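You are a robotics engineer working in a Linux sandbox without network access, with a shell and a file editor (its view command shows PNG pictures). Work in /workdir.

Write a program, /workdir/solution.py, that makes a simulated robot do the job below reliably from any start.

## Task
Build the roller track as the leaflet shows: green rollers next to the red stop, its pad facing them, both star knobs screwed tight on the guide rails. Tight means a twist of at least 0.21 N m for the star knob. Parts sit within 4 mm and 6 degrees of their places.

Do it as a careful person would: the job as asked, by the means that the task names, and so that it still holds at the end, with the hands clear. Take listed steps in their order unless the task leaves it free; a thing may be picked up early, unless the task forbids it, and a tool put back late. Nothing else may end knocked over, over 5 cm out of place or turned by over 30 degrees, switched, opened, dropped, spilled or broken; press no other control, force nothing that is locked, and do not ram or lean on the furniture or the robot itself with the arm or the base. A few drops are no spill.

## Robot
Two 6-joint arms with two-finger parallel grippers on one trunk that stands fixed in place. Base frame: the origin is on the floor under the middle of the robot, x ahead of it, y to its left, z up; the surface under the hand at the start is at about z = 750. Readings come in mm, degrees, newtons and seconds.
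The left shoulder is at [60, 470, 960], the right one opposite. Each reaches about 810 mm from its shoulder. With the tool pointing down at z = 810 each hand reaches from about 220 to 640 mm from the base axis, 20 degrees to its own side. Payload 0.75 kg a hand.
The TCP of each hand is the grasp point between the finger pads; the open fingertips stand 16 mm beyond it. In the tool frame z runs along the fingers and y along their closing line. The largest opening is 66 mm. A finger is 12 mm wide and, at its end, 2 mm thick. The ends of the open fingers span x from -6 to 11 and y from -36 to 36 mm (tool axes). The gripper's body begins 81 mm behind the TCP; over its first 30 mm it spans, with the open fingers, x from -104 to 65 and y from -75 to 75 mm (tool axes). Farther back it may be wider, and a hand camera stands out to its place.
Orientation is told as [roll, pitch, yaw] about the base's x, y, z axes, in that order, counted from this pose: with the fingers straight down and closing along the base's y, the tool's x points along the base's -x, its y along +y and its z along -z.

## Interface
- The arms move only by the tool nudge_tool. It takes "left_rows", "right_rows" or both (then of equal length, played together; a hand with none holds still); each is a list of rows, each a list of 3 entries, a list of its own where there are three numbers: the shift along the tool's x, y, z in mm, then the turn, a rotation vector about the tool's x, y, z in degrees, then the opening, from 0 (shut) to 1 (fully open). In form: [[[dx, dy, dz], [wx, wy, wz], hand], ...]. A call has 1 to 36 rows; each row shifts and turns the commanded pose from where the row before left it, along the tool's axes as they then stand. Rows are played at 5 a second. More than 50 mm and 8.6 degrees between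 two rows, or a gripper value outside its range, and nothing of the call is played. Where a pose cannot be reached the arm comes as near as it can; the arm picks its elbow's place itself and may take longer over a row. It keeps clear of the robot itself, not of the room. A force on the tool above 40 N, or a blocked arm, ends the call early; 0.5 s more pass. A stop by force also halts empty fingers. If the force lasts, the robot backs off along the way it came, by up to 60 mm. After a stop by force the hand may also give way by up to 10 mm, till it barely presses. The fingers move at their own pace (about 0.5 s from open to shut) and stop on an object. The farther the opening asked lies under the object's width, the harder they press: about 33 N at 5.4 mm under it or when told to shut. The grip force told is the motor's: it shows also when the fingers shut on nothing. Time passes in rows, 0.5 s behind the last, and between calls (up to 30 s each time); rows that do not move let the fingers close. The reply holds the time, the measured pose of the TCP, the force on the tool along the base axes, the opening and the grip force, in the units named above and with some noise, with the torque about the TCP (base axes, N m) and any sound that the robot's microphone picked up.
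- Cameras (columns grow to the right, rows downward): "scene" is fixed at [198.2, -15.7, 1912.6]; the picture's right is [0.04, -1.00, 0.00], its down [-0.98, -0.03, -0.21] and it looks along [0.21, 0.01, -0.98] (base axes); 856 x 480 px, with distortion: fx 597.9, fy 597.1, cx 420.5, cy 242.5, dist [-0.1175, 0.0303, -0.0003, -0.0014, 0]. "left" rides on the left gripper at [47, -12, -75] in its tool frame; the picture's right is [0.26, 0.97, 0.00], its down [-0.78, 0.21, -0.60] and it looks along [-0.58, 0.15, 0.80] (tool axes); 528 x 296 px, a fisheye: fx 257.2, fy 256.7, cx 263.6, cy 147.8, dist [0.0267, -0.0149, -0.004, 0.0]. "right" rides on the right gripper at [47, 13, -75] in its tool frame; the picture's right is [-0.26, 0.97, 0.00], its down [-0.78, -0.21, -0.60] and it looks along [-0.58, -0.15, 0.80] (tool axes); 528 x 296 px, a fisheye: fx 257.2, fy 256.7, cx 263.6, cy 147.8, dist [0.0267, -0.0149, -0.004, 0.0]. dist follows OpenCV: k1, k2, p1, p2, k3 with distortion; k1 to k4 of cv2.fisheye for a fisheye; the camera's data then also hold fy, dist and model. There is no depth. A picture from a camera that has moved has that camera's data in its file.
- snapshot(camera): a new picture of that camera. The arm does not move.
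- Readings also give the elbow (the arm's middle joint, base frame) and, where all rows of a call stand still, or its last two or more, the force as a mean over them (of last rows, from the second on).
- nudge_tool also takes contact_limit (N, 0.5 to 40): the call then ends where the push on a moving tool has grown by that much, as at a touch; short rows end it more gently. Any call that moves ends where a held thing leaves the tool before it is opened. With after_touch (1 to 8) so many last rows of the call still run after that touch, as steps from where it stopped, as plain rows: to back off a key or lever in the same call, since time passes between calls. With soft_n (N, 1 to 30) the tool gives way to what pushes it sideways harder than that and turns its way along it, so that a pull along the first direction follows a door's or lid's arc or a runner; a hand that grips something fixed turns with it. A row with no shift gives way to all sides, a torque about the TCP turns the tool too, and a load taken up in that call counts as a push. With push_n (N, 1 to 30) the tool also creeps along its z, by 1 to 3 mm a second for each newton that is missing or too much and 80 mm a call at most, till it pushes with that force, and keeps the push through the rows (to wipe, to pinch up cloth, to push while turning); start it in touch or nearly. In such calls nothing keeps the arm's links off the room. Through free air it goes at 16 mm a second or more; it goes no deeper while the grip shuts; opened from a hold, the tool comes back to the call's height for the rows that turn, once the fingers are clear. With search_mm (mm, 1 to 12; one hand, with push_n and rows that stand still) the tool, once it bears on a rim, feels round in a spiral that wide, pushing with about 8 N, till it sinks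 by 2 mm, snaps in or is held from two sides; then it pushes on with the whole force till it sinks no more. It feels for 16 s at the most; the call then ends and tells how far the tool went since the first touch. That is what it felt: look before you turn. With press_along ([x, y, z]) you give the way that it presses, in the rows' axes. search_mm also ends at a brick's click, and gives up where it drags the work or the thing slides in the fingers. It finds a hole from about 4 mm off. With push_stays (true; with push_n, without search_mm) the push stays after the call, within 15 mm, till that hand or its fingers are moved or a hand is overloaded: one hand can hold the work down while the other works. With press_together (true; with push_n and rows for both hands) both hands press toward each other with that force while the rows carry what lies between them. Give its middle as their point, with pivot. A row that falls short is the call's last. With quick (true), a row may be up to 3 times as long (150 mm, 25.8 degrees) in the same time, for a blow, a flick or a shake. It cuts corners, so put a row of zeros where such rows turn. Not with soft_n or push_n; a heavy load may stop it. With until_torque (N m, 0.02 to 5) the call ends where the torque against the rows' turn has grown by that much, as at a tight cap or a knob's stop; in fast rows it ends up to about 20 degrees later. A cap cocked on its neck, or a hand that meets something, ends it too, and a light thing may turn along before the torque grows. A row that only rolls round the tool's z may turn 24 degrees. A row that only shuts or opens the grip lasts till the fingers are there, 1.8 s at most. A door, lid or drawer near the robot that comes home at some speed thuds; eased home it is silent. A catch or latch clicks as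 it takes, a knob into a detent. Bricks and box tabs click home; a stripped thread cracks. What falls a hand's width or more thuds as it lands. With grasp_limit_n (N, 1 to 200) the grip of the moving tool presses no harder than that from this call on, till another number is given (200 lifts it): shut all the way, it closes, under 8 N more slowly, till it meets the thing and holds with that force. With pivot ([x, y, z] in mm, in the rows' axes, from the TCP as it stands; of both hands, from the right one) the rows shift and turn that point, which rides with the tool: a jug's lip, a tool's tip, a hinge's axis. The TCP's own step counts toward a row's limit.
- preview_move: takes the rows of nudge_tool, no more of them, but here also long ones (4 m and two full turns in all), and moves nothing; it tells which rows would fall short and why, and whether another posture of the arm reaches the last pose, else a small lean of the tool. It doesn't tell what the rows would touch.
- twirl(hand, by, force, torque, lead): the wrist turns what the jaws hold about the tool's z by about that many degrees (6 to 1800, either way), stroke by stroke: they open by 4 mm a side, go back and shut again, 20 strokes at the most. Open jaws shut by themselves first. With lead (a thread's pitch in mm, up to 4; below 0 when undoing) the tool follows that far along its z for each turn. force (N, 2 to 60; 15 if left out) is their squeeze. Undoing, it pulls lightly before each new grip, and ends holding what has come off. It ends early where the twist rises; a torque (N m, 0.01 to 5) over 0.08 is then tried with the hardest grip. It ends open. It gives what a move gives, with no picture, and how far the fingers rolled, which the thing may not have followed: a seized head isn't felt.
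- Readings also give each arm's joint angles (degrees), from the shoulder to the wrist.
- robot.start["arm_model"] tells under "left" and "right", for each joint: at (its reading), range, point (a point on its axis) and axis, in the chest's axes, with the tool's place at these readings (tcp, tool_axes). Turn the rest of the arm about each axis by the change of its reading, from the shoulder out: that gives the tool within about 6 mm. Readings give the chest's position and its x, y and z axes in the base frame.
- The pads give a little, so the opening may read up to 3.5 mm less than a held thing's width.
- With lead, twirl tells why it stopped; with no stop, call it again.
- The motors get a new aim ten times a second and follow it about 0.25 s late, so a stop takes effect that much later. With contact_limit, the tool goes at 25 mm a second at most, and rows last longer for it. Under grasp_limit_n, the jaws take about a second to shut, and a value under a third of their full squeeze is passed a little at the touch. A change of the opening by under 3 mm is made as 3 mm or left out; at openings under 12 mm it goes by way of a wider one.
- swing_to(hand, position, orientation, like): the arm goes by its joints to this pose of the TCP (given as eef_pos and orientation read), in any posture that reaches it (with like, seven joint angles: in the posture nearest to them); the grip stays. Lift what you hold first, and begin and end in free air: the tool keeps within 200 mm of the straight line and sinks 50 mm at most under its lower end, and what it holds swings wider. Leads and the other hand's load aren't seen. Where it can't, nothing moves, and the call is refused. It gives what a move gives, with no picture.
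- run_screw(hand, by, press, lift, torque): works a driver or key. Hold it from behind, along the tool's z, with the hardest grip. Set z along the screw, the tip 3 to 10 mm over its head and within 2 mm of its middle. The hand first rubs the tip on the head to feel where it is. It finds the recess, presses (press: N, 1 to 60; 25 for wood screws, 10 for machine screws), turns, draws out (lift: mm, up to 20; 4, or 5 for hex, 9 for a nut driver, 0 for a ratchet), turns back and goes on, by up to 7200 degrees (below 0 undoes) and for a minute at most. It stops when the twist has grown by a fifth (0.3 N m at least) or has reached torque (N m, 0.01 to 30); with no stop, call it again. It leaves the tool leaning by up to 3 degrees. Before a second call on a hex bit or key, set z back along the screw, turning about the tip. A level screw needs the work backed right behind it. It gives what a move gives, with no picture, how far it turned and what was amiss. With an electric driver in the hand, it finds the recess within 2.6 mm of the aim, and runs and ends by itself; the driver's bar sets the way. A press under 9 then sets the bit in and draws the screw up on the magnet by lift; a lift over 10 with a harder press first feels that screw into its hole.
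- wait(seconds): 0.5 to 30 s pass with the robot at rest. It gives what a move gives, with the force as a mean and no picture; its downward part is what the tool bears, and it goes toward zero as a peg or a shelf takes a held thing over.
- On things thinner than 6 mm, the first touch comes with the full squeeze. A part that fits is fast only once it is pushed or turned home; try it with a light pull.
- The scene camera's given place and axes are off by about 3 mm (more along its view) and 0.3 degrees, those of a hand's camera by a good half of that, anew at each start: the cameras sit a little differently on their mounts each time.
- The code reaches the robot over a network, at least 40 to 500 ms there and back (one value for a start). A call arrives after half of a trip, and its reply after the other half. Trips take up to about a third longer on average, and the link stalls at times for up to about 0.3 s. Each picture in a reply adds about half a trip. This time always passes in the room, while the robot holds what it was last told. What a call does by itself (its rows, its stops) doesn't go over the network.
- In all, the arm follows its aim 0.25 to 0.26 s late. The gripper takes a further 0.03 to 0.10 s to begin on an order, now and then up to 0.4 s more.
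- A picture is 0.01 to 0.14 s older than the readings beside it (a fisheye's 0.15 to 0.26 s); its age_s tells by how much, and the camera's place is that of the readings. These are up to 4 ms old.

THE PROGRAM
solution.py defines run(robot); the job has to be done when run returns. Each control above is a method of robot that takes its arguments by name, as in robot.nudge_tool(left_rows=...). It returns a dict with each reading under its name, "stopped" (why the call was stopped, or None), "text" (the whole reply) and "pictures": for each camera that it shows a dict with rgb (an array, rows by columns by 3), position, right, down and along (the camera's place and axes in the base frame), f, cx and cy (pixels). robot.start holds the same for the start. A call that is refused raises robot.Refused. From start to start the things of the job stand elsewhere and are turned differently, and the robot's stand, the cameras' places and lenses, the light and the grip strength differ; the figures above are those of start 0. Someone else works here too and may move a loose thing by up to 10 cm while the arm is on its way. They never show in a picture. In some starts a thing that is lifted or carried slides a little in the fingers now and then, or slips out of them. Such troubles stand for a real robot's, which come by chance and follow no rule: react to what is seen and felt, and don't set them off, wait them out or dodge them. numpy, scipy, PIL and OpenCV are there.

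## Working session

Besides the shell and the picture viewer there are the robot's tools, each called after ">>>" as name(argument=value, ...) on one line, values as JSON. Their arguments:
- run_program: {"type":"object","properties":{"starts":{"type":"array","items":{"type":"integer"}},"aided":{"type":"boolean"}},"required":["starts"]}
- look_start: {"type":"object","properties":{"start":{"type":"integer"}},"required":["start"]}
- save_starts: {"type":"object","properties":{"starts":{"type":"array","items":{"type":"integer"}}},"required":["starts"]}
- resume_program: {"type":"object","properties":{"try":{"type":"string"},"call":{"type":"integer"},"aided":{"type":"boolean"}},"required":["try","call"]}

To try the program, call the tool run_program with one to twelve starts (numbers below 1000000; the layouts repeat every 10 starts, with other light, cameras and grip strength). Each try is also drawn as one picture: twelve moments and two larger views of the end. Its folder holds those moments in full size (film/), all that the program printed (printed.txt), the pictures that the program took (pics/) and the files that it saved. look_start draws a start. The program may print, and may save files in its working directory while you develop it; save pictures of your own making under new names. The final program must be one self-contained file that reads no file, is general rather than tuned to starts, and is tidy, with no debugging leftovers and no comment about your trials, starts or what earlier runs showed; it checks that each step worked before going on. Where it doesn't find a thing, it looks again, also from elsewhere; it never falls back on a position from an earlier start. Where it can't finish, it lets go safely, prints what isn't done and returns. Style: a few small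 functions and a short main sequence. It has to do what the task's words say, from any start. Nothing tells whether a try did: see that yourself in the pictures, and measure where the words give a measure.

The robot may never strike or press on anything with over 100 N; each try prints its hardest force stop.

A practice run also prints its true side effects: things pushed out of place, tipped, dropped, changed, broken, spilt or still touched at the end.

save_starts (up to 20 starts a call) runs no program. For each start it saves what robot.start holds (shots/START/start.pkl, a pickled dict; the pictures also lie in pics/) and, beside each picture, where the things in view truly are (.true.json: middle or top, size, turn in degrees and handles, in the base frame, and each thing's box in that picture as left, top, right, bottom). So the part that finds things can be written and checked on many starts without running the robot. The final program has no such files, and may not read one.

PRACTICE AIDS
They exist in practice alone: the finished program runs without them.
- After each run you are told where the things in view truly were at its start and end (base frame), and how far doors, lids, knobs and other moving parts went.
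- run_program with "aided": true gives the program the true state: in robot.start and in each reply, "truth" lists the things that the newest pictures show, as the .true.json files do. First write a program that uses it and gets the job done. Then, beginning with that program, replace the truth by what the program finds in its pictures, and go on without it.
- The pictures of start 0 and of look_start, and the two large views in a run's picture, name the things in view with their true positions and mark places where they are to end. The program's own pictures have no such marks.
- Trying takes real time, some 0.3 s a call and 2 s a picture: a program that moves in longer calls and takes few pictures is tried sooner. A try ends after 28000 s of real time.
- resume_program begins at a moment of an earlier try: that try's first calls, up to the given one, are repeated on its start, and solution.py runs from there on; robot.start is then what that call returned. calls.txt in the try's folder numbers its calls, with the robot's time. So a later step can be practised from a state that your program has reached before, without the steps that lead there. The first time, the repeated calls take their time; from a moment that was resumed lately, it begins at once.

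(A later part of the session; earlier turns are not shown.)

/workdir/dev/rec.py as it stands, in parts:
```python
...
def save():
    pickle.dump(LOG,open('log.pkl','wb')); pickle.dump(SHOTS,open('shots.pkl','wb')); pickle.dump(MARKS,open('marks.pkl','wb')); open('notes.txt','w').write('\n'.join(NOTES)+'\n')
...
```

>>> run_program(starts=[210,211,212,213,214,215,216,217,218,219])

```text
start 210: the program ran to its end; ended at 1240 s after 520 calls; force stops 0; side effects: none; picture: runs/030_start210/film.png
truly, at the start (base frame, mm): blue track frame middle [425.0, -20.0, 803.0], turned -90.0 degrees; steel roller middle [365.0, 244.0, 777.0], turned -90.0 degrees; steel roller middle [365.0, 374.0, 777.0], turned -90.0 degrees; steel roller middle [525.0, 244.0, 777.0], turned -90.0 degrees; steel roller middle [499.0, 428.0, 777.0], turned 12.0 degrees; green brake roller middle [365.0, 309.0, 777.0], turned -90.0 degrees; green brake roller middle [525.0, 309.0, 777.0], turned -90.0 degrees; red end stop middle [538.0, -445.0, 792.0], turned -60.0 degrees; yellow guide rail middle [445.0, -256.0, 772.0], turned -180.0 degrees; yellow guide rail middle [445.0, -322.0, 772.0], turned -180.0 degrees; star knob middle [325.0, -410.0, 775.0], turned 90.0 degrees; star knob middle [331.0, -489.0, 766.0], turned -6.0 degrees; roller track board middle [445.0, -20.0, 762.0], turned -90.0 degrees; leaflet middle [753.0, 27.0, 883.0], turned -90.0 degrees
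truly, at the end (base frame, mm): blue track frame middle [408.0, -20.0, 803.0], turned -91.0 degrees; steel roller middle [410.0, -26.0, 805.0], turned -91.0 degrees; steel roller middle [410.0, 77.0, 805.0], turned 89.0 degrees; steel roller middle [408.0, 26.0, 805.0], turned -91.0 degrees; steel roller middle [410.0, 129.0, 805.0], turned 89.0 degrees; green brake roller middle [407.0, -130.0, 805.0], turned 89.0 degrees; green brake roller middle [409.0, -78.0, 805.0], turned -91.0 degrees; red end stop middle [408.0, -172.0, 822.0], turned -90.0 degrees; yellow guide rail middle [488.0, -22.0, 822.0], turned -91.0 degrees; yellow guide rail middle [329.0, -19.0, 822.0], turned -91.0 degrees; star knob middle [329.0, 11.0, 845.0], turned 32.0 degrees; star knob middle [489.0, 9.0, 845.0], turned 34.0 degrees
truly, parts that move: middle left locker door turns from 0 (shut) to 100 (open) degrees: 0 at the start, 0 to 0 on the way, 0 at the end
Looking again after a snag: a star knob is not where it was thought to be
Looking again after a snag: a star knob is not where it was thought to be

start 211: the program ran to its end; ended at 1096 s after 555 calls; force stops 0; side effects: none; picture: runs/030_start211/film.png
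truly, at the start (base frame, mm): blue track frame middle [521.0, 4.0, 803.0], turned 81.0 degrees; steel roller middle [465.0, 244.0, 777.0], turned -90.0 degrees; steel roller middle [471.0, 571.0, 765.0], turned -114.0 degrees; steel roller middle [625.0, 244.0, 777.0], turned -90.0 degrees; steel roller middle [549.0, 491.0, 765.0], turned -53.0 degrees; green brake roller middle [465.0, 309.0, 777.0], turned -90.0 degrees; green brake roller middle [625.0, 309.0, 777.0], turned -90.0 degrees; red end stop middle [627.0, -478.0, 780.0], turned -95.0 degrees; yellow guide rail middle [545.0, -256.0, 772.0], turned -180.0 degrees; yellow guide rail middle [545.0, -322.0, 772.0], turned -180.0 degrees; star knob middle [460.0, -373.0, 775.0], turned 1.0 degrees; star knob middle [485.0, -446.0, 775.0], turned 0.0 degrees; roller track board middle [545.0, -20.0, 762.0], turned -90.0 degrees
truly, at the end (base frame, mm): blue track frame middle [504.0, 4.0, 803.0], turned 80.0 degrees; steel roller middle [479.0, -144.0, 805.0], turned 80.0 degrees; steel roller middle [505.0, 10.0, 805.0], turned 80.0 degrees; steel roller middle [489.0, -93.0, 805.0], turned 80.0 degrees; steel roller middle [497.0, -41.0, 805.0], turned 80.0 degrees; green brake roller middle [513.0, 61.0, 805.0], turned -100.0 degrees; green brake roller middle [521.0, 113.0, 805.0], turned -100.0 degrees; red end stop middle [530.0, 153.0, 822.0], turned 81.0 degrees; yellow guide rail middle [425.0, 18.0, 822.0], turned 80.0 degrees; yellow guide rail middle [582.0, -10.0, 822.0], turned 80.0 degrees; star knob middle [577.0, -39.0, 845.0], turned 128.0 degrees; star knob middle [420.0, -12.0, 845.0], turned 20.0 degrees
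Looking again after a snag: a steel roller is not where it was thought to be

start 212: the program ran to its end; ended at 1118 s after 510 calls; force stops 0; side effects: none; picture: runs/030_start212/film.png
truly, at the start (base frame, mm): blue track frame middle [442.0, 42.0, 803.0], turned -55.0 degrees; steel roller middle [365.0, 294.0, 777.0], turned -90.0 degrees; steel roller middle [368.0, 483.0, 776.0], turned 150.0 degrees; steel roller middle [525.0, 294.0, 777.0], turned -90.0 degrees; steel roller middle [525.0, 424.0, 777.0], turned -90.0 degrees; green brake roller middle [365.0, 359.0, 777.0], turned -90.0 degrees; green brake roller middle [525.0, 359.0, 777.0], turned -90.0 degrees; red end stop middle [526.0, -477.0, 766.0], turned 90.0 degrees; yellow guide rail middle [445.0, -206.0, 772.0], turned -180.0 degrees; yellow guide rail middle [445.0, -272.0, 772.0], turned -180.0 degrees; star knob middle [321.0, -472.0, 763.0], turned 51.0 degrees; star knob middle [374.0, -325.0, 775.0], turned 147.0 degrees; roller track board middle [445.0, 30.0, 762.0], turned -90.0 degrees
truly, at the end (base frame, mm): blue track frame middle [442.0, 42.0, 803.0], turned -55.0 degrees; steel roller middle [446.0, 38.0, 805.0], turned -55.0 degrees; steel roller middle [358.0, 165.0, 805.0], turned 125.0 degrees; steel roller middle [417.0, 80.0, 805.0], turned 125.0 degrees; steel roller middle [386.0, 122.0, 805.0], turned 125.0 degrees; green brake roller middle [476.0, -6.0, 805.0], turned -55.0 degrees; green brake roller middle [505.0, -49.0, 805.0], turned 125.0 degrees; red end stop middle [528.0, -84.0, 822.0], turned -55.0 degrees; yellow guide rail middle [377.0, -3.0, 822.0], turned -55.0 degrees; yellow guide rail middle [509.0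, 87.0, 822.0], turned -55.0 degrees; star knob middle [359.0, 21.0, 845.0], turned 110.0 degrees; star knob middle [491.0, 112.0, 845.0], turned 117.0 degrees
truly, parts that move: bottom left locker door turns from 0 (shut) to 100 (open) degrees: 0 at the start, 0 to 0 on the way, 0 at the end; middle left locker door turns from 0 (shut) to 100 (open) degrees: 0 at the start, 0 to 0 on the way, 0 at the end
Looking again after a snag: the part is not plainly in its place

start 213: the program ran to its end; ended at 1386 s after 636 calls; force stops 1, the hardest at 40 N; side effects: none; picture: runs/030_start213/film.png
truly, at the start (base frame, mm): blue track frame middle [561.0, 34.0, 803.0], turned 79.0 degrees; steel roller middle [465.0, 294.0, 777.0], turned -90.0 degrees; steel roller middle [504.0, 477.0, 777.0], turned -89.0 degrees; steel roller middle [625.0, 294.0, 777.0], turned -90.0 degrees; steel roller middle [694.0, 469.0, 777.0], turned 3.0 degrees; green brake roller middle [465.0, 359.0, 777.0], turned -90.0 degrees; green brake roller middle [625.0, 359.0, 777.0], turned -90.0 degrees; red end stop middle [700.0, -321.0, 792.0], turned -89.0 degrees; yellow guide rail middle [545.0, -206.0, 772.0], turned -180.0 degrees; yellow guide rail middle [545.0, -272.0, 772.0], turned -180.0 degrees; star knob middle [432.0, -392.0, 775.0], turned 126.0 degrees; star knob middle [493.0, -330.0, 775.0], turned 3.0 degrees; roller track board middle [545.0, 30.0, 762.0], turned -90.0 degrees
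truly, at the end (base frame, mm): blue track frame middle [542.0, 33.0, 803.0], turned 79.0 degrees; steel roller middle [513.0, -114.0, 805.0], turned 79.0 degrees; steel roller middle [535.0, -12.0, 805.0], turned -101.0 degrees; steel roller middle [525.0, -63.0, 805.0], turned 79.0 degrees; steel roller middle [543.0, 39.0, 805.0], turned 79.0 degrees; green brake roller middle [555.0, 89.0, 805.0], turned -101.0 degrees; green brake roller middle [562.0, 142.0, 805.0], turned -101.0 degrees; red end stop middle [573.0, 183.0, 822.0], turned 79.0 degrees; yellow guide rail middle [465.0, 49.0, 822.0], turned 79.0 degrees; yellow guide rail middle [622.0, 19.0, 822.0], turned 79.0 degrees; star knob middle [615.0, -11.0, 845.0], turned -82.0 degrees; star knob middle [458.0, 19.0, 845.0], turned -32.0 degrees
Looking again after a snag: a steel roller is not where it was thought to be
Looking again after a snag: stopped in row 3 (left hand): the force on the tool passed its limit at 40 N (the readings are from after the stop); the commanded pose is now the measured one
Looking again after a snag: a guide rail is not where it was thought to be
Looking again after a snag: a star knob is not where it was thought to be
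Looking again after a snag: a star knob is not where it was thought to be

start 214: the program ran to its end; ended at 1325 s after 618 calls; force stops 0; side effects: none; picture: runs/030_start214/film.png
truly, at the start (base frame, mm): blue track frame middle [474.0, -40.0, 803.0], turned -89.0 degrees; steel roller middle [365.0, 244.0, 777.0], turned -90.0 degrees; steel roller middle [466.0, 522.0, 765.0], turned 59.0 degrees; steel roller middle [525.0, 244.0, 777.0], turned -90.0 degrees; steel roller middle [569.0, 561.0, 765.0], turned -73.0 degrees; green brake roller middle [365.0, 309.0, 777.0], turned -90.0 degrees; green brake roller middle [525.0, 309.0, 777.0], turned -90.0 degrees; red end stop middle [562.0, -516.0, 760.0], turned 98.0 degrees; yellow guide rail middle [445.0, -256.0, 772.0], turned -180.0 degrees; yellow guide rail middle [445.0, -322.0, 772.0], turned -180.0 degrees; star knob middle [275.0, -362.0, 775.0], turned 2.0 degrees; star knob middle [366.0, -432.0, 775.0], turned -128.0 degrees; roller track board middle [445.0, -20.0, 762.0], turned -90.0 degrees
truly, at the end (base frame, mm): blue track frame middle [457.0, -42.0, 803.0], turned -89.0 degrees; steel roller middle [458.0, -47.0, 805.0], turned 91.0 degrees; steel roller middle [457.0, 56.0, 805.0], turned -89.0 degrees; steel roller middle [458.0, 4.0, 805.0], turned -89.0 degrees; steel roller middle [455.0, 108.0, 805.0], turned -89.0 degrees; green brake roller middle [460.0, -152.0, 805.0], turned -90.0 degrees; green brake roller middle [457.0, -100.0, 805.0], turned 91.0 degrees; red end stop middle [460.0, -194.0, 822.0], turned -90.0 degrees; yellow guide rail middle [538.0, -40.0, 822.0], turned -89.0 degrees; yellow guide rail middle [377.0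, -42.0, 822.0], turned -89.0 degrees; star knob middle [377.0, -13.0, 845.0], turned -80.0 degrees; star knob middle [537.0, -11.0, 845.0], turned 140.0 degrees
truly, parts that move: middle left locker door turns from 0 (shut) to 100 (open) degrees: 0 at the start, 0 to 0 on the way, 0 at the end; bottom left locker door turns from 0 (shut) to 100 (open) degrees: 0 at the start, 0 to 0 on the way, 0 at the end
Looking again after a snag: stopped in row 3 (right hand): the held thing left the tool; the commanded pose is now the measured one
Looking again after a snag: a guide rail is not where it was thought to be

start 215: the program ran to its end; ended at 857 s after 446 calls; force stops 0; side effects: none; picture: runs/030_start215/film.png
truly, at the start (base frame, mm): blue track frame middle [425.0, -20.0, 803.0], turned -90.0 degrees; steel roller middle [291.0, 149.0, 777.0], turned -1.0 degrees; steel roller middle [365.0, 374.0, 777.0], turned -90.0 degrees; steel roller middle [525.0, 244.0, 777.0], turned -90.0 degrees; steel roller middle [525.0, 374.0, 777.0], turned -90.0 degrees; green brake roller middle [365.0, 309.0, 777.0], turned -90.0 degrees; green brake roller middle [525.0, 309.0, 777.0], turned -90.0 degrees; red end stop middle [605.0, -397.0, 792.0], turned 66.0 degrees; yellow guide rail middle [445.0, -256.0, 772.0], turned -180.0 degrees; yellow guide rail middle [445.0, -322.0, 772.0], turned -180.0 degrees; star knob middle [318.0, -444.0, 775.0], turned 165.0 degrees; star knob middle [393.0, -383.0, 775.0], turned 24.0 degrees; roller track board middle [445.0, -20.0, 762.0], turned -90.0 degrees
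truly, at the end (base frame, mm): blue track frame middle [412.0, -22.0, 803.0], turned -90.0 degrees; steel roller middle [413.0, -29.0, 805.0], turned 90.0 degrees; steel roller middle [413.0, 76.0, 805.0], turned 90.0 degrees; steel roller middle [413.0, 24.0, 805.0], turned -90.0 degrees; steel roller middle [414.0, 128.0, 805.0], turned -90.0 degrees; green brake roller middle [410.0, -132.0, 805.0], turned 90.0 degrees; green brake roller middle [413.0, -81.0, 805.0], turned -90.0 degrees; red end stop middle [410.0, -175.0, 822.0], turned -90.0 degrees; yellow guide rail middle [332.0, -23.0, 822.0], turned -90.0 degrees; yellow guide rail middle [492.0, -22.0, 822.0], turned -90.0 degrees; star knob middle [332.0, 8.0, 845.0], turned 93.0 degrees; star knob middle [492.0, 7.0, 845.0], turned -85.0 degrees
truly, parts that move: middle left locker door turns from 0 (shut) to 100 (open) degrees: 0 at the start, 0 to 0 on the way, 0 at the end

start 216: the program ran to its end; ended at 1017 s after 490 calls; force stops 0; side effects: none; picture: runs/030_start216/film.png
truly, at the start (base frame, mm): blue track frame middle [425.0, 30.0, 803.0], turned -90.0 degrees; steel roller middle [365.0, 294.0, 777.0], turned -90.0 degrees; steel roller middle [373.0, 563.0, 765.0], turned 97.0 degrees; steel roller middle [525.0, 294.0, 777.0], turned -90.0 degrees; steel roller middle [525.0, 424.0, 777.0], turned -90.0 degrees; green brake roller middle [365.0, 359.0, 777.0], turned -90.0 degrees; green brake roller middle [525.0, 359.0, 777.0], turned -90.0 degrees; red end stop middle [596.0, -413.0, 792.0], turned -172.0 degrees; yellow guide rail middle [445.0, -206.0, 772.0], turned -180.0 degrees; yellow guide rail middle [445.0, -272.0, 772.0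], turned -180.0 degrees; star knob middle [305.0, -401.0, 775.0], turned -161.0 degrees; star knob middle [399.0, -321.0, 775.0], turned -83.0 degrees; roller track board middle [445.0, 30.0, 762.0], turned -90.0 degrees
truly, at the end (base frame, mm): blue track frame middle [409.0, 28.0, 803.0], turned -91.0 degrees; steel roller middle [409.0, 22.0, 805.0], turned -91.0 degrees; steel roller middle [411.0, 179.0, 805.0], turned 89.0 degrees; steel roller middle [410.0, 74.0, 805.0], turned -91.0 degrees; steel roller middle [411.0, 126.0, 805.0], turned -91.0 degrees; green brake roller middle [409.0, -81.0, 805.0], turned 89.0 degrees; green brake roller middle [410.0, -30.0, 805.0], turned -91.0 degrees; red end stop middle [409.0, -124.0, 822.0], turned -90.0 degrees; yellow guide rail middle [330.0, 30.0, 822.0], turned -91.0 degrees; yellow guide rail middle [489.0, 28.0, 822.0], turned -90.0 degrees; star knob middle [330.0, 59.0, 845.0], turned 153.0 degrees; star knob middle [490.0, 57.0, 845.0], turned 155.0 degrees
truly, parts that move: middle left locker door turns from 0 (shut) to 100 (open) degrees: 0 at the start, 0 to 0 on the way, 0 at the end
Looking again after a snag: the part is not plainly in its place

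start 217: the program ran to its end; ended at 970 s after 484 calls; force stops 0; side effects: none; picture: runs/030_start217/film.png
truly, at the start (base frame, mm): blue track frame middle [425.0, -20.0, 803.0], turned -90.0 degrees; steel roller middle [365.0, 244.0, 777.0], turned -90.0 degrees; steel roller middle [365.0, 374.0, 777.0], turned -90.0 degrees; steel roller middle [596.0, 159.0, 777.0], turned 173.0 degrees; steel roller middle [525.0, 374.0, 777.0], turned -90.0 degrees; green brake roller middle [365.0, 309.0, 777.0], turned -90.0 degrees; green brake roller middle [525.0, 309.0, 777.0], turned -90.0 degrees; red end stop middle [515.0, -401.0, 792.0], turned -90.0 degrees; yellow guide rail middle [445.0, -256.0, 772.0], turned -180.0 degrees; yellow guide rail middle [445.0, -322.0, 772.0], turned -180.0 degrees; star knob middle [268.0, -465.0, 775.0], turned 146.0 degrees; star knob middle [335.0, -392.0, 775.0], turned 92.0 degrees; roller track board middle [445.0, -20.0, 762.0], turned -90.0 degrees
truly, at the end (base frame, mm): blue track frame middle [413.0, -22.0, 803.0], turned -90.0 degrees; steel roller middle [413.0, 24.0, 805.0], turned 90.0 degrees; steel roller middle [414.0, 76.0, 805.0], turned 90.0 degrees; steel roller middle [414.0, -28.0, 805.0], turned -90.0 degrees; steel roller middle [415.0, 128.0, 805.0], turned -90.0 degrees; green brake roller middle [413.0, -132.0, 805.0], turned 90.0 degrees; green brake roller middle [413.0, -80.0, 805.0], turned -90.0 degrees; red end stop middle [413.0, -174.0, 822.0], turned -90.0 degrees; yellow guide rail middle [333.0, -21.0, 822.0], turned -90.0 degrees; yellow guide rail middle [493.0, -23.0, 822.0], turned -91.0 degrees; star knob middle [333.0, 8.0, 845.0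], turned 17.0 degrees; star knob middle [493.0, 7.0, 845.0], turned -36.0 degrees
truly, parts that move: middle left locker door turns from 0 (shut) to 100 (open) degrees: 0 at the start, 0 to 0 on the way, 0 at the end

start 218: the program ran to its end; ended at 1300 s after 569 calls; force stops 0; side effects: none; picture: runs/030_start218/film.png
truly, at the start (base frame, mm): blue track frame middle [487.0, 64.0, 803.0], turned 87.0 degrees; steel roller middle [365.0, 294.0, 777.0], turned -90.0 degrees; steel roller middle [405.0, 586.0, 765.0], turned -125.0 degrees; steel roller middle [525.0, 294.0, 777.0], turned -90.0 degrees; steel roller middle [576.0, 585.0, 765.0], turned -125.0 degrees; green brake roller middle [365.0, 359.0, 777.0], turned -90.0 degrees; green brake roller middle [525.0, 359.0, 777.0], turned -90.0 degrees; red end stop middle [460.0, -436.0, 780.0], turned -81.0 degrees; yellow guide rail middle [445.0, -206.0, 772.0], turned -180.0 degrees; yellow guide rail middle [445.0, -272.0, 772.0], turned -180.0 degrees; star knob middle [357.0, -492.0, 763.0], turned 107.0 degrees; star knob middle [379.0, -344.0, 775.0], turned -126.0 degrees; roller track board middle [445.0, 30.0, 762.0], turned -90.0 degrees
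truly, at the end (base frame, mm): blue track frame middle [470.0, 63.0, 803.0], turned 87.0 degrees; steel roller middle [461.0, -87.0, 805.0], turned 87.0 degrees; steel roller middle [467.0, 17.0, 805.0], turned 87.0 degrees; steel roller middle [466.0, -35.0, 805.0], turned -93.0 degrees; steel roller middle [469.0, 69.0, 805.0], turned -93.0 degrees; green brake roller middle [474.0, 120.0, 805.0], turned 87.0 degrees; green brake roller middle [478.0, 173.0, 805.0], turned -93.0 degrees; red end stop middle [480.0, 215.0, 822.0], turned 87.0 degrees; yellow guide rail middle [390.0, 67.0, 822.0], turned 87.0 degrees; yellow guide rail middle [551.0, 59.0, 822.0], turned 87.0 degrees; star knob middle [389.0, 37.0, 845.0], turned 35.0 degrees; star knob middle [548.0, 28.0, 845.0], turned 33.0 degrees
truly, parts that move: bottom left locker door turns from 0 (shut) to 100 (open) degrees: 0 at the start, 0 to 0 on the way, 0 at the end; middle left locker door turns from 0 (shut) to 100 (open) degrees: 0 at the start, 0 to 0 on the way, 0 at the end
Looking again after a snag: a star knob is not where it was thought to be

start 219: the program ran to its end; ended at 1136 s after 565 calls; force stops 0; side effects: none; picture: runs/030_start219/film.png
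truly, at the start (base frame, mm): blue track frame middle [404.0, -24.0, 803.0], turned 80.0 degrees; steel roller middle [365.0, 244.0, 777.0], turned -90.0 degrees; steel roller middle [326.0, 512.0, 765.0], turned -91.0 degrees; steel roller middle [525.0, 244.0, 777.0], turned -90.0 degrees; steel roller middle [596.0, 441.0, 775.0], turned 9.0 degrees; green brake roller middle [365.0, 309.0, 777.0], turned -90.0 degrees; green brake roller middle [520.0, 344.0, 777.0], turned 3.0 degrees; red end stop middle [527.0, -457.0, 792.0], turned -56.0 degrees; yellow guide rail middle [445.0, -256.0, 772.0], turned -180.0 degrees; yellow guide rail middle [445.0, -322.0, 772.0], turned -180.0 degrees; star knob middle [288.0, -467.0, 775.0], turned 64.0 degrees; star knob middle [409.0, -479.0, 763.0], turned -53.0 degrees; roller track board middle [445.0, -20.0, 762.0], turned -90.0 degrees
truly, at the end (base frame, mm): blue track frame middle [388.0, -27.0, 803.0], turned 79.0 degrees; steel roller middle [360.0, -174.0, 805.0], turned 79.0 degrees; steel roller middle [389.0, -20.0, 805.0], turned 79.0 degrees; steel roller middle [369.0, -123.0, 805.0], turned -101.0 degrees; steel roller middle [381.0, -72.0, 805.0], turned 79.0 degrees; green brake roller middle [398.0, 30.0, 805.0], turned 79.0 degrees; green brake roller middle [409.0, 81.0, 805.0], turned 79.0 degrees; red end stop middle [419.0, 122.0, 822.0], turned 79.0 degrees; yellow guide rail middle [467.0, -42.0, 822.0], turned 79.0 degrees; yellow guide rail middle [310.0, -12.0, 822.0], turned 79.0 degrees; star knob middle [304.0, -41.0, 845.0], turned -35.0 degrees; star knob middle [461.0, -72.0, 845.0], turned -38.0 degrees
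truly, parts that move: middle left locker door turns from 0 (shut) to 100 (open) degrees: 0 at the start, 0 to 0 on the way, 0 at the end
Looking again after a snag: stopped in row 4 (left hand): the held thing left the tool; the commanded pose is now the measured one
Looking again after a snag: a star knob is not where it was thought to be
```

```bash
cd /workdir; cmp solution.py /tmp/final_v9.py && echo same; wc -l solution.py; ls runs | tail -15; ls runs/030_start213 runs/030_start213/film; for d in runs/030_start21*; do echo "== $d"; cat $d/printed.txt; done
```

```text
same
1721 solution.py
028_start163
028_start164
029_start152
029_start162
029_start172
030_start210
030_start211
030_start212
030_start213
030_start214
030_start215
030_start216
030_start217
030_start218
030_start219
runs/030_start213:
calls.txt
film
film.png
pics
printed.txt
solution.py

runs/030_start213/film:
00_0s.png
01_43s.png
02_122s.png
03_204s.png
04_282s.png
05_395s.png
06_519s.png
07_715s.png
08_913s.png
09_1089s.png
10_1257s.png
11_1386s.png
== runs/030_start210
Looking again after a snag: a star knob is not where it was thought to be
Looking again after a snag: a star knob is not where it was thought to be
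== runs/030_start211
Looking again after a snag: a steel roller is not where it was thought to be
== runs/030_start212
Looking again after a snag: the part is not plainly in its place
== runs/030_start213
Looking again after a snag: a steel roller is not where it was thought to be
Looking again after a snag: stopped in row 3 (left hand): the force on the tool passed its limit at 40 N (the readings are from after the stop); the commanded pose is now the measured one
Looking again after a snag: a guide rail is not where it was thought to be
Looking again after a snag: a star knob is not where it was thought to be
Looking again after a snag: a star knob is not where it was thought to be
== runs/030_start214
Looking again after a snag: stopped in row 3 (right hand): the held thing left the tool; the commanded pose is now the measured one
Looking again after a snag: a guide rail is not where it was thought to be
== runs/030_start215
== runs/030_start216
Looking again after a snag: the part is not plainly in its place
== runs/030_start217
== runs/030_start218
Looking again after a snag: a star knob is not where it was thought to be
== runs/030_start219
Looking again after a snag: stopped in row 4 (left hand): the held thing left the tool; the commanded pose is now the measured one
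Looking again after a snag: a star knob is not where it was thought to be
```

```bash
cd /workdir; python3 -c "
from PIL import Image
import glob
for s in range(210,220):
    f=sorted(glob.glob(f'runs/030_start{s}/film/11_*'))[0]
    print(f, Image.open(f).size, Image.open(f'runs/030_start{s}/film.png').size, sorted(glob.glob(f'runs/030_start{s}/pics/*scene.png'))[-1], len(glob.glob(f'runs/030_start{s}/pics/*.png')))
"; grep -n -i "force on the tool\|stopped" runs/030_start213/calls.txt | head -20; head -5 runs/030_start213/calls.txt | cut -c1-300
```

```text
runs/030_start210/film/11_1240s.png (640, 400) (1280, 1000) runs/030_start210/pics/571_scene.png 106
runs/030_start211/film/11_1096s.png (640, 400) (1280, 1000) runs/030_start211/pics/605_scene.png 109
runs/030_start212/film/11_1118s.png (640, 400) (1280, 1000) runs/030_start212/pics/114_scene.png 95
runs/030_start213/film/11_1386s.png (640, 400) (1280, 1000) runs/030_start213/pics/687_scene.png 126
runs/030_start214/film/11_1325s.png (640, 400) (1280, 1000) runs/030_start214/pics/669_scene.png 121
runs/030_start215/film/11_857s.png (640, 400) (1280, 1000) runs/030_start215/pics/492_scene.png 91
runs/030_start216/film/11_1017s.png (640, 400) (1280, 1000) runs/030_start216/pics/540_scene.png 95
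runs/030_start217/film/11_970s.png (640, 400) (1280, 1000) runs/030_start217/pics/531_scene.png 95
runs/030_start218/film/11_1300s.png (640, 400) (1280, 1000) runs/030_start218/pics/622_scene.png 111
runs/030_start219/film/11_1136s.png (640, 400) (1280, 1000) runs/030_start219/pics/615_scene.png 115
1 3.7 s nudge_tool
2 7.1 s nudge_tool
3 7.3 s snapshot
4 17.2 s nudge_tool
5 17.4 s snapshot
```

View /workdir/runs/030_start213/film.png

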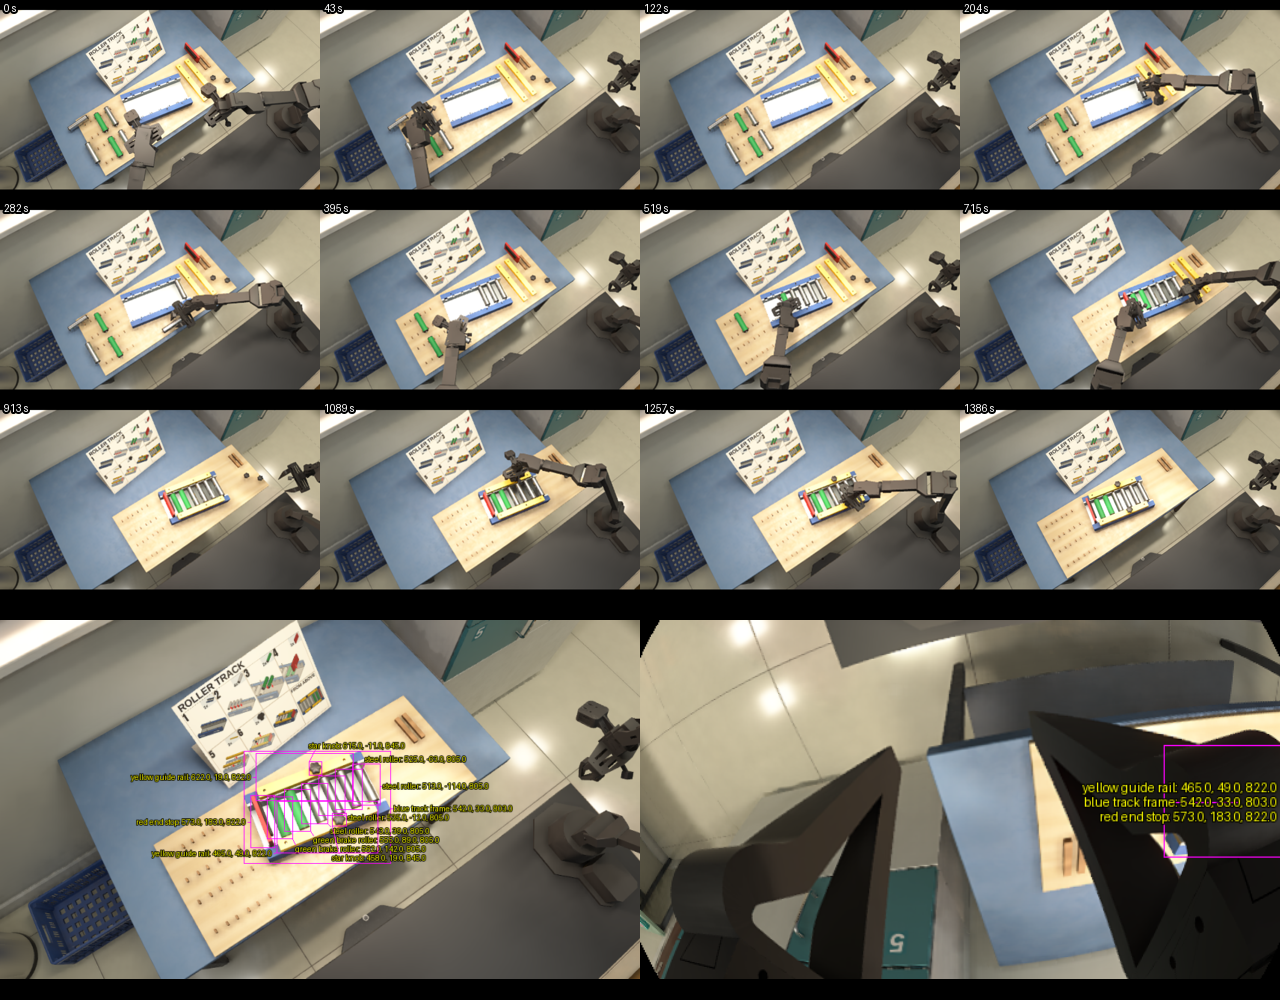

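```bash
cd /workdir; python3 -c "
from PIL import Image, ImageDraw
import glob, numpy as np
tiles=[]
for s in range(210,220):
    f=sorted(glob.glob(f'runs/030_start{s}/film/11_*'))[0]
    im=Image.open(f).convert('RGB')
    t=im.crop((130,60,490,330)).resize((720,540),Image.LANCZOS)
    ImageDraw.Draw(t).text((5,5),str(s),fill=(255,0,0))
    tiles.append(t)
for k,grp in enumerate((tiles[:6],tiles[6:])):
    rows=(len(grp)+1)//2
    M=Image.new('RGB',(1440,540*rows))
    for i,t in enumerate(grp): M.paste(t,((i%2)*720,(i//2)*540))
    M.save(f'/tmp/ends_{k}.png')
"
```

```text
(no output)
```

View /tmp/ends_0.png

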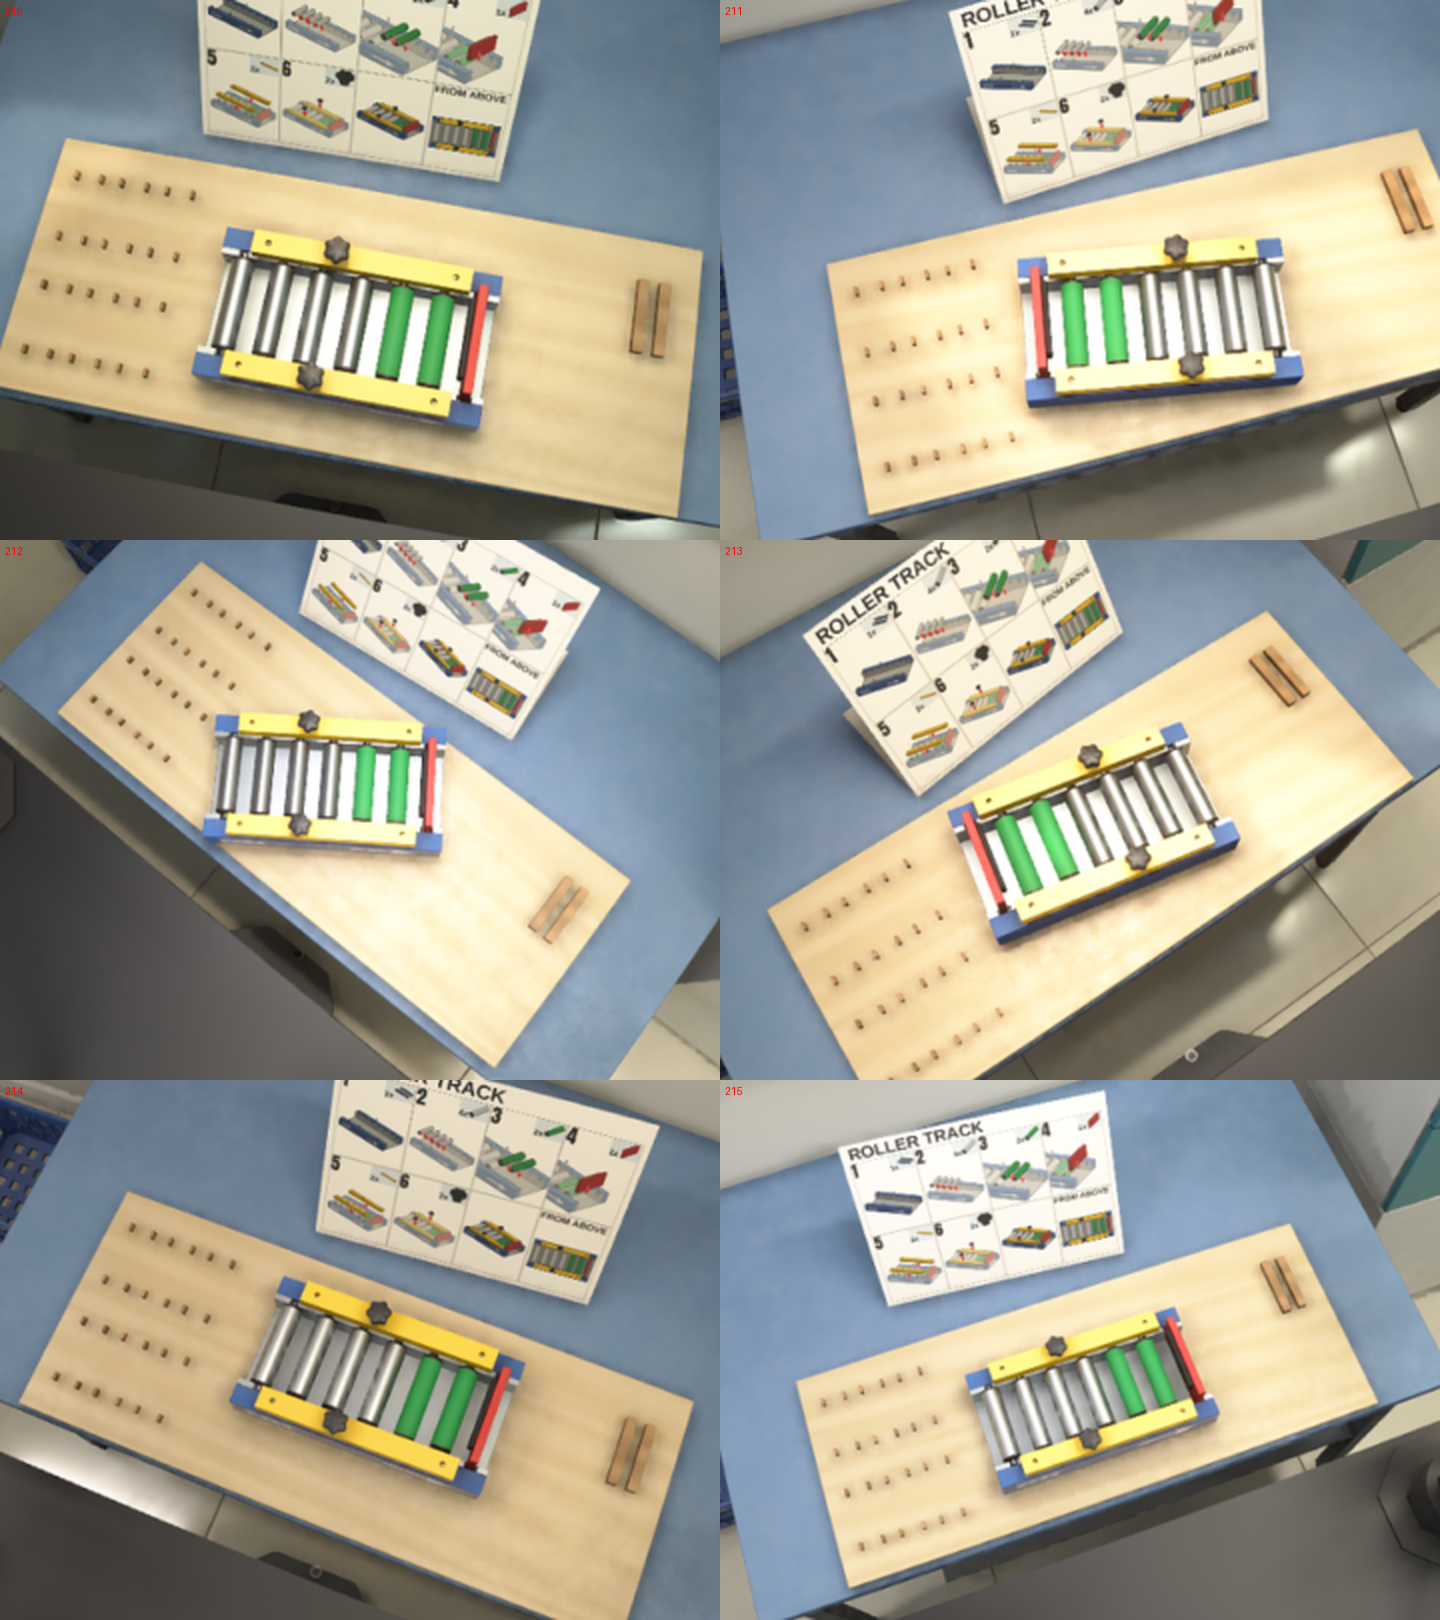

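View /tmp/ends_1.png

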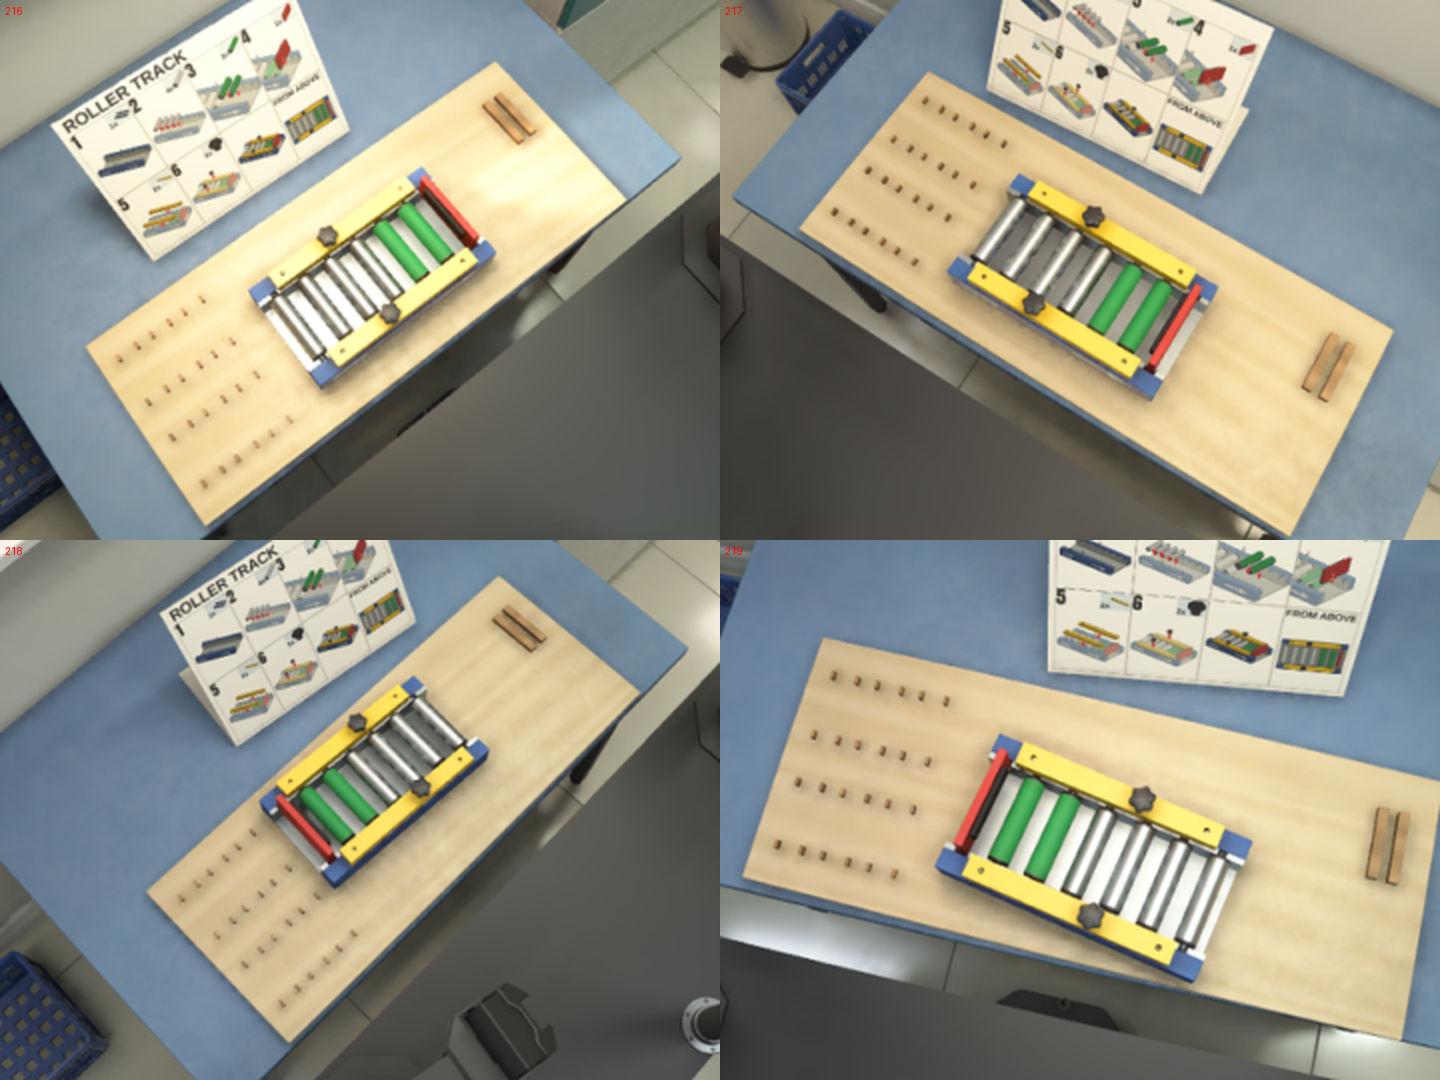

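```bash
cd /workdir; python3 -c "
from PIL import Image, ImageDraw
import glob
a=Image.open(sorted(glob.glob('runs/030_start212/film/00_*'))[0]).convert('RGB')
b=Image.open(sorted(glob.glob('runs/030_start212/film/11_*'))[0]).convert('RGB')
c=Image.open('runs/030_start211/pics/605_scene.png').convert('RGB')
M=Image.new('RGB',(1280,1040))
M.paste(a,(0,0)); M.paste(b,(640,0))
M.paste(c.crop((268,110,588,270)).resize((1280,640),Image.LANCZOS),(0,400))
M.save('/tmp/chk.png')
"; ls runs/030_start211/pics | grep png | tail -32 | tr '\n' ' '
```

```text
365_right.png 373_right.png 376_right.png 386_right.png 393_right.png 395_right.png 397_right.png 404_right.png 407_right.png 415_right.png 422_right.png 424_right.png 426_right.png 432_right.png 436_right.png 444_right.png 446_right.png 448_right.png 493_right.png 495_right.png 501_right.png 504_right.png 521_right.png 523_right.png 525_right.png 571_left.png 573_left.png 582_right.png 585_right.png 600_left.png 603_right.png 605_scene.png 
```

View /tmp/chk.png

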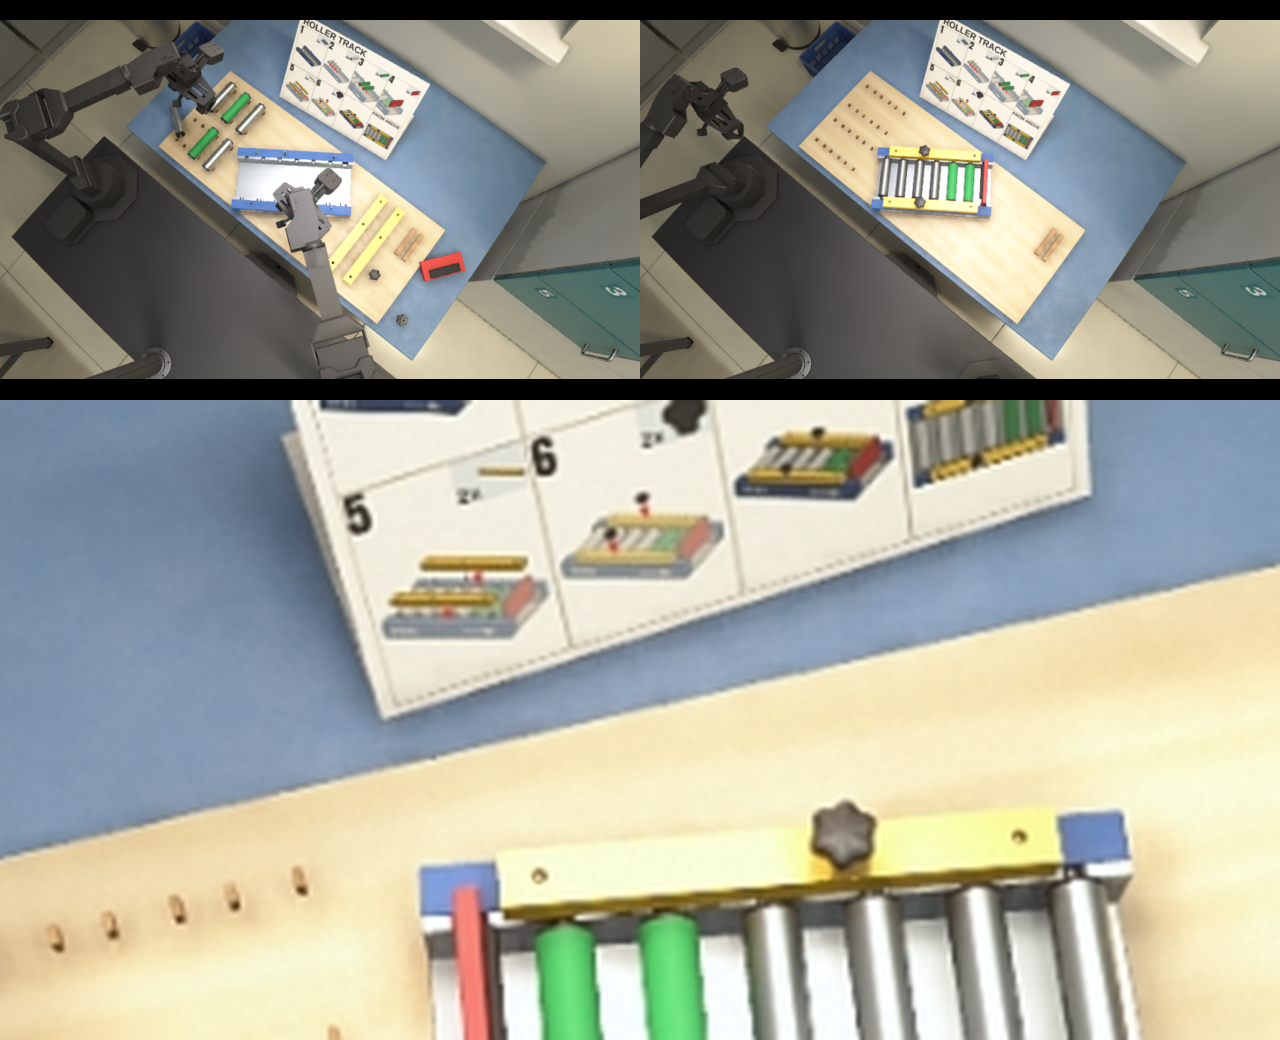

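```bash
cd /workdir; for d in runs/030_start21*; do cmp solution.py $d/solution.py && echo -n "same "; done; echo; grep -n "^import\|^from" solution.py; grep -n "truth\|open(\|pickle\|imread\|imwrite\|\.save(\|np\.load" solution.py; python3 -m py_compile solution.py && echo compiles
```

```text
same same same same same same same same same same 
5:import contextlib
6:import copy
7:import functools
8:import itertools
9:from collections import Counter, defaultdict, namedtuple
11:import cv2
12:import numpy as np
13:from scipy.linalg import block_diag, eigh
14:from scipy.ndimage import distance_transform_edt
15:from scipy.sparse.csgraph import dijkstra
16:from scipy.spatial import ConvexHull
17:from scipy.spatial.distance import cdist
18:from scipy.spatial.transform import Rotation
compiles
```

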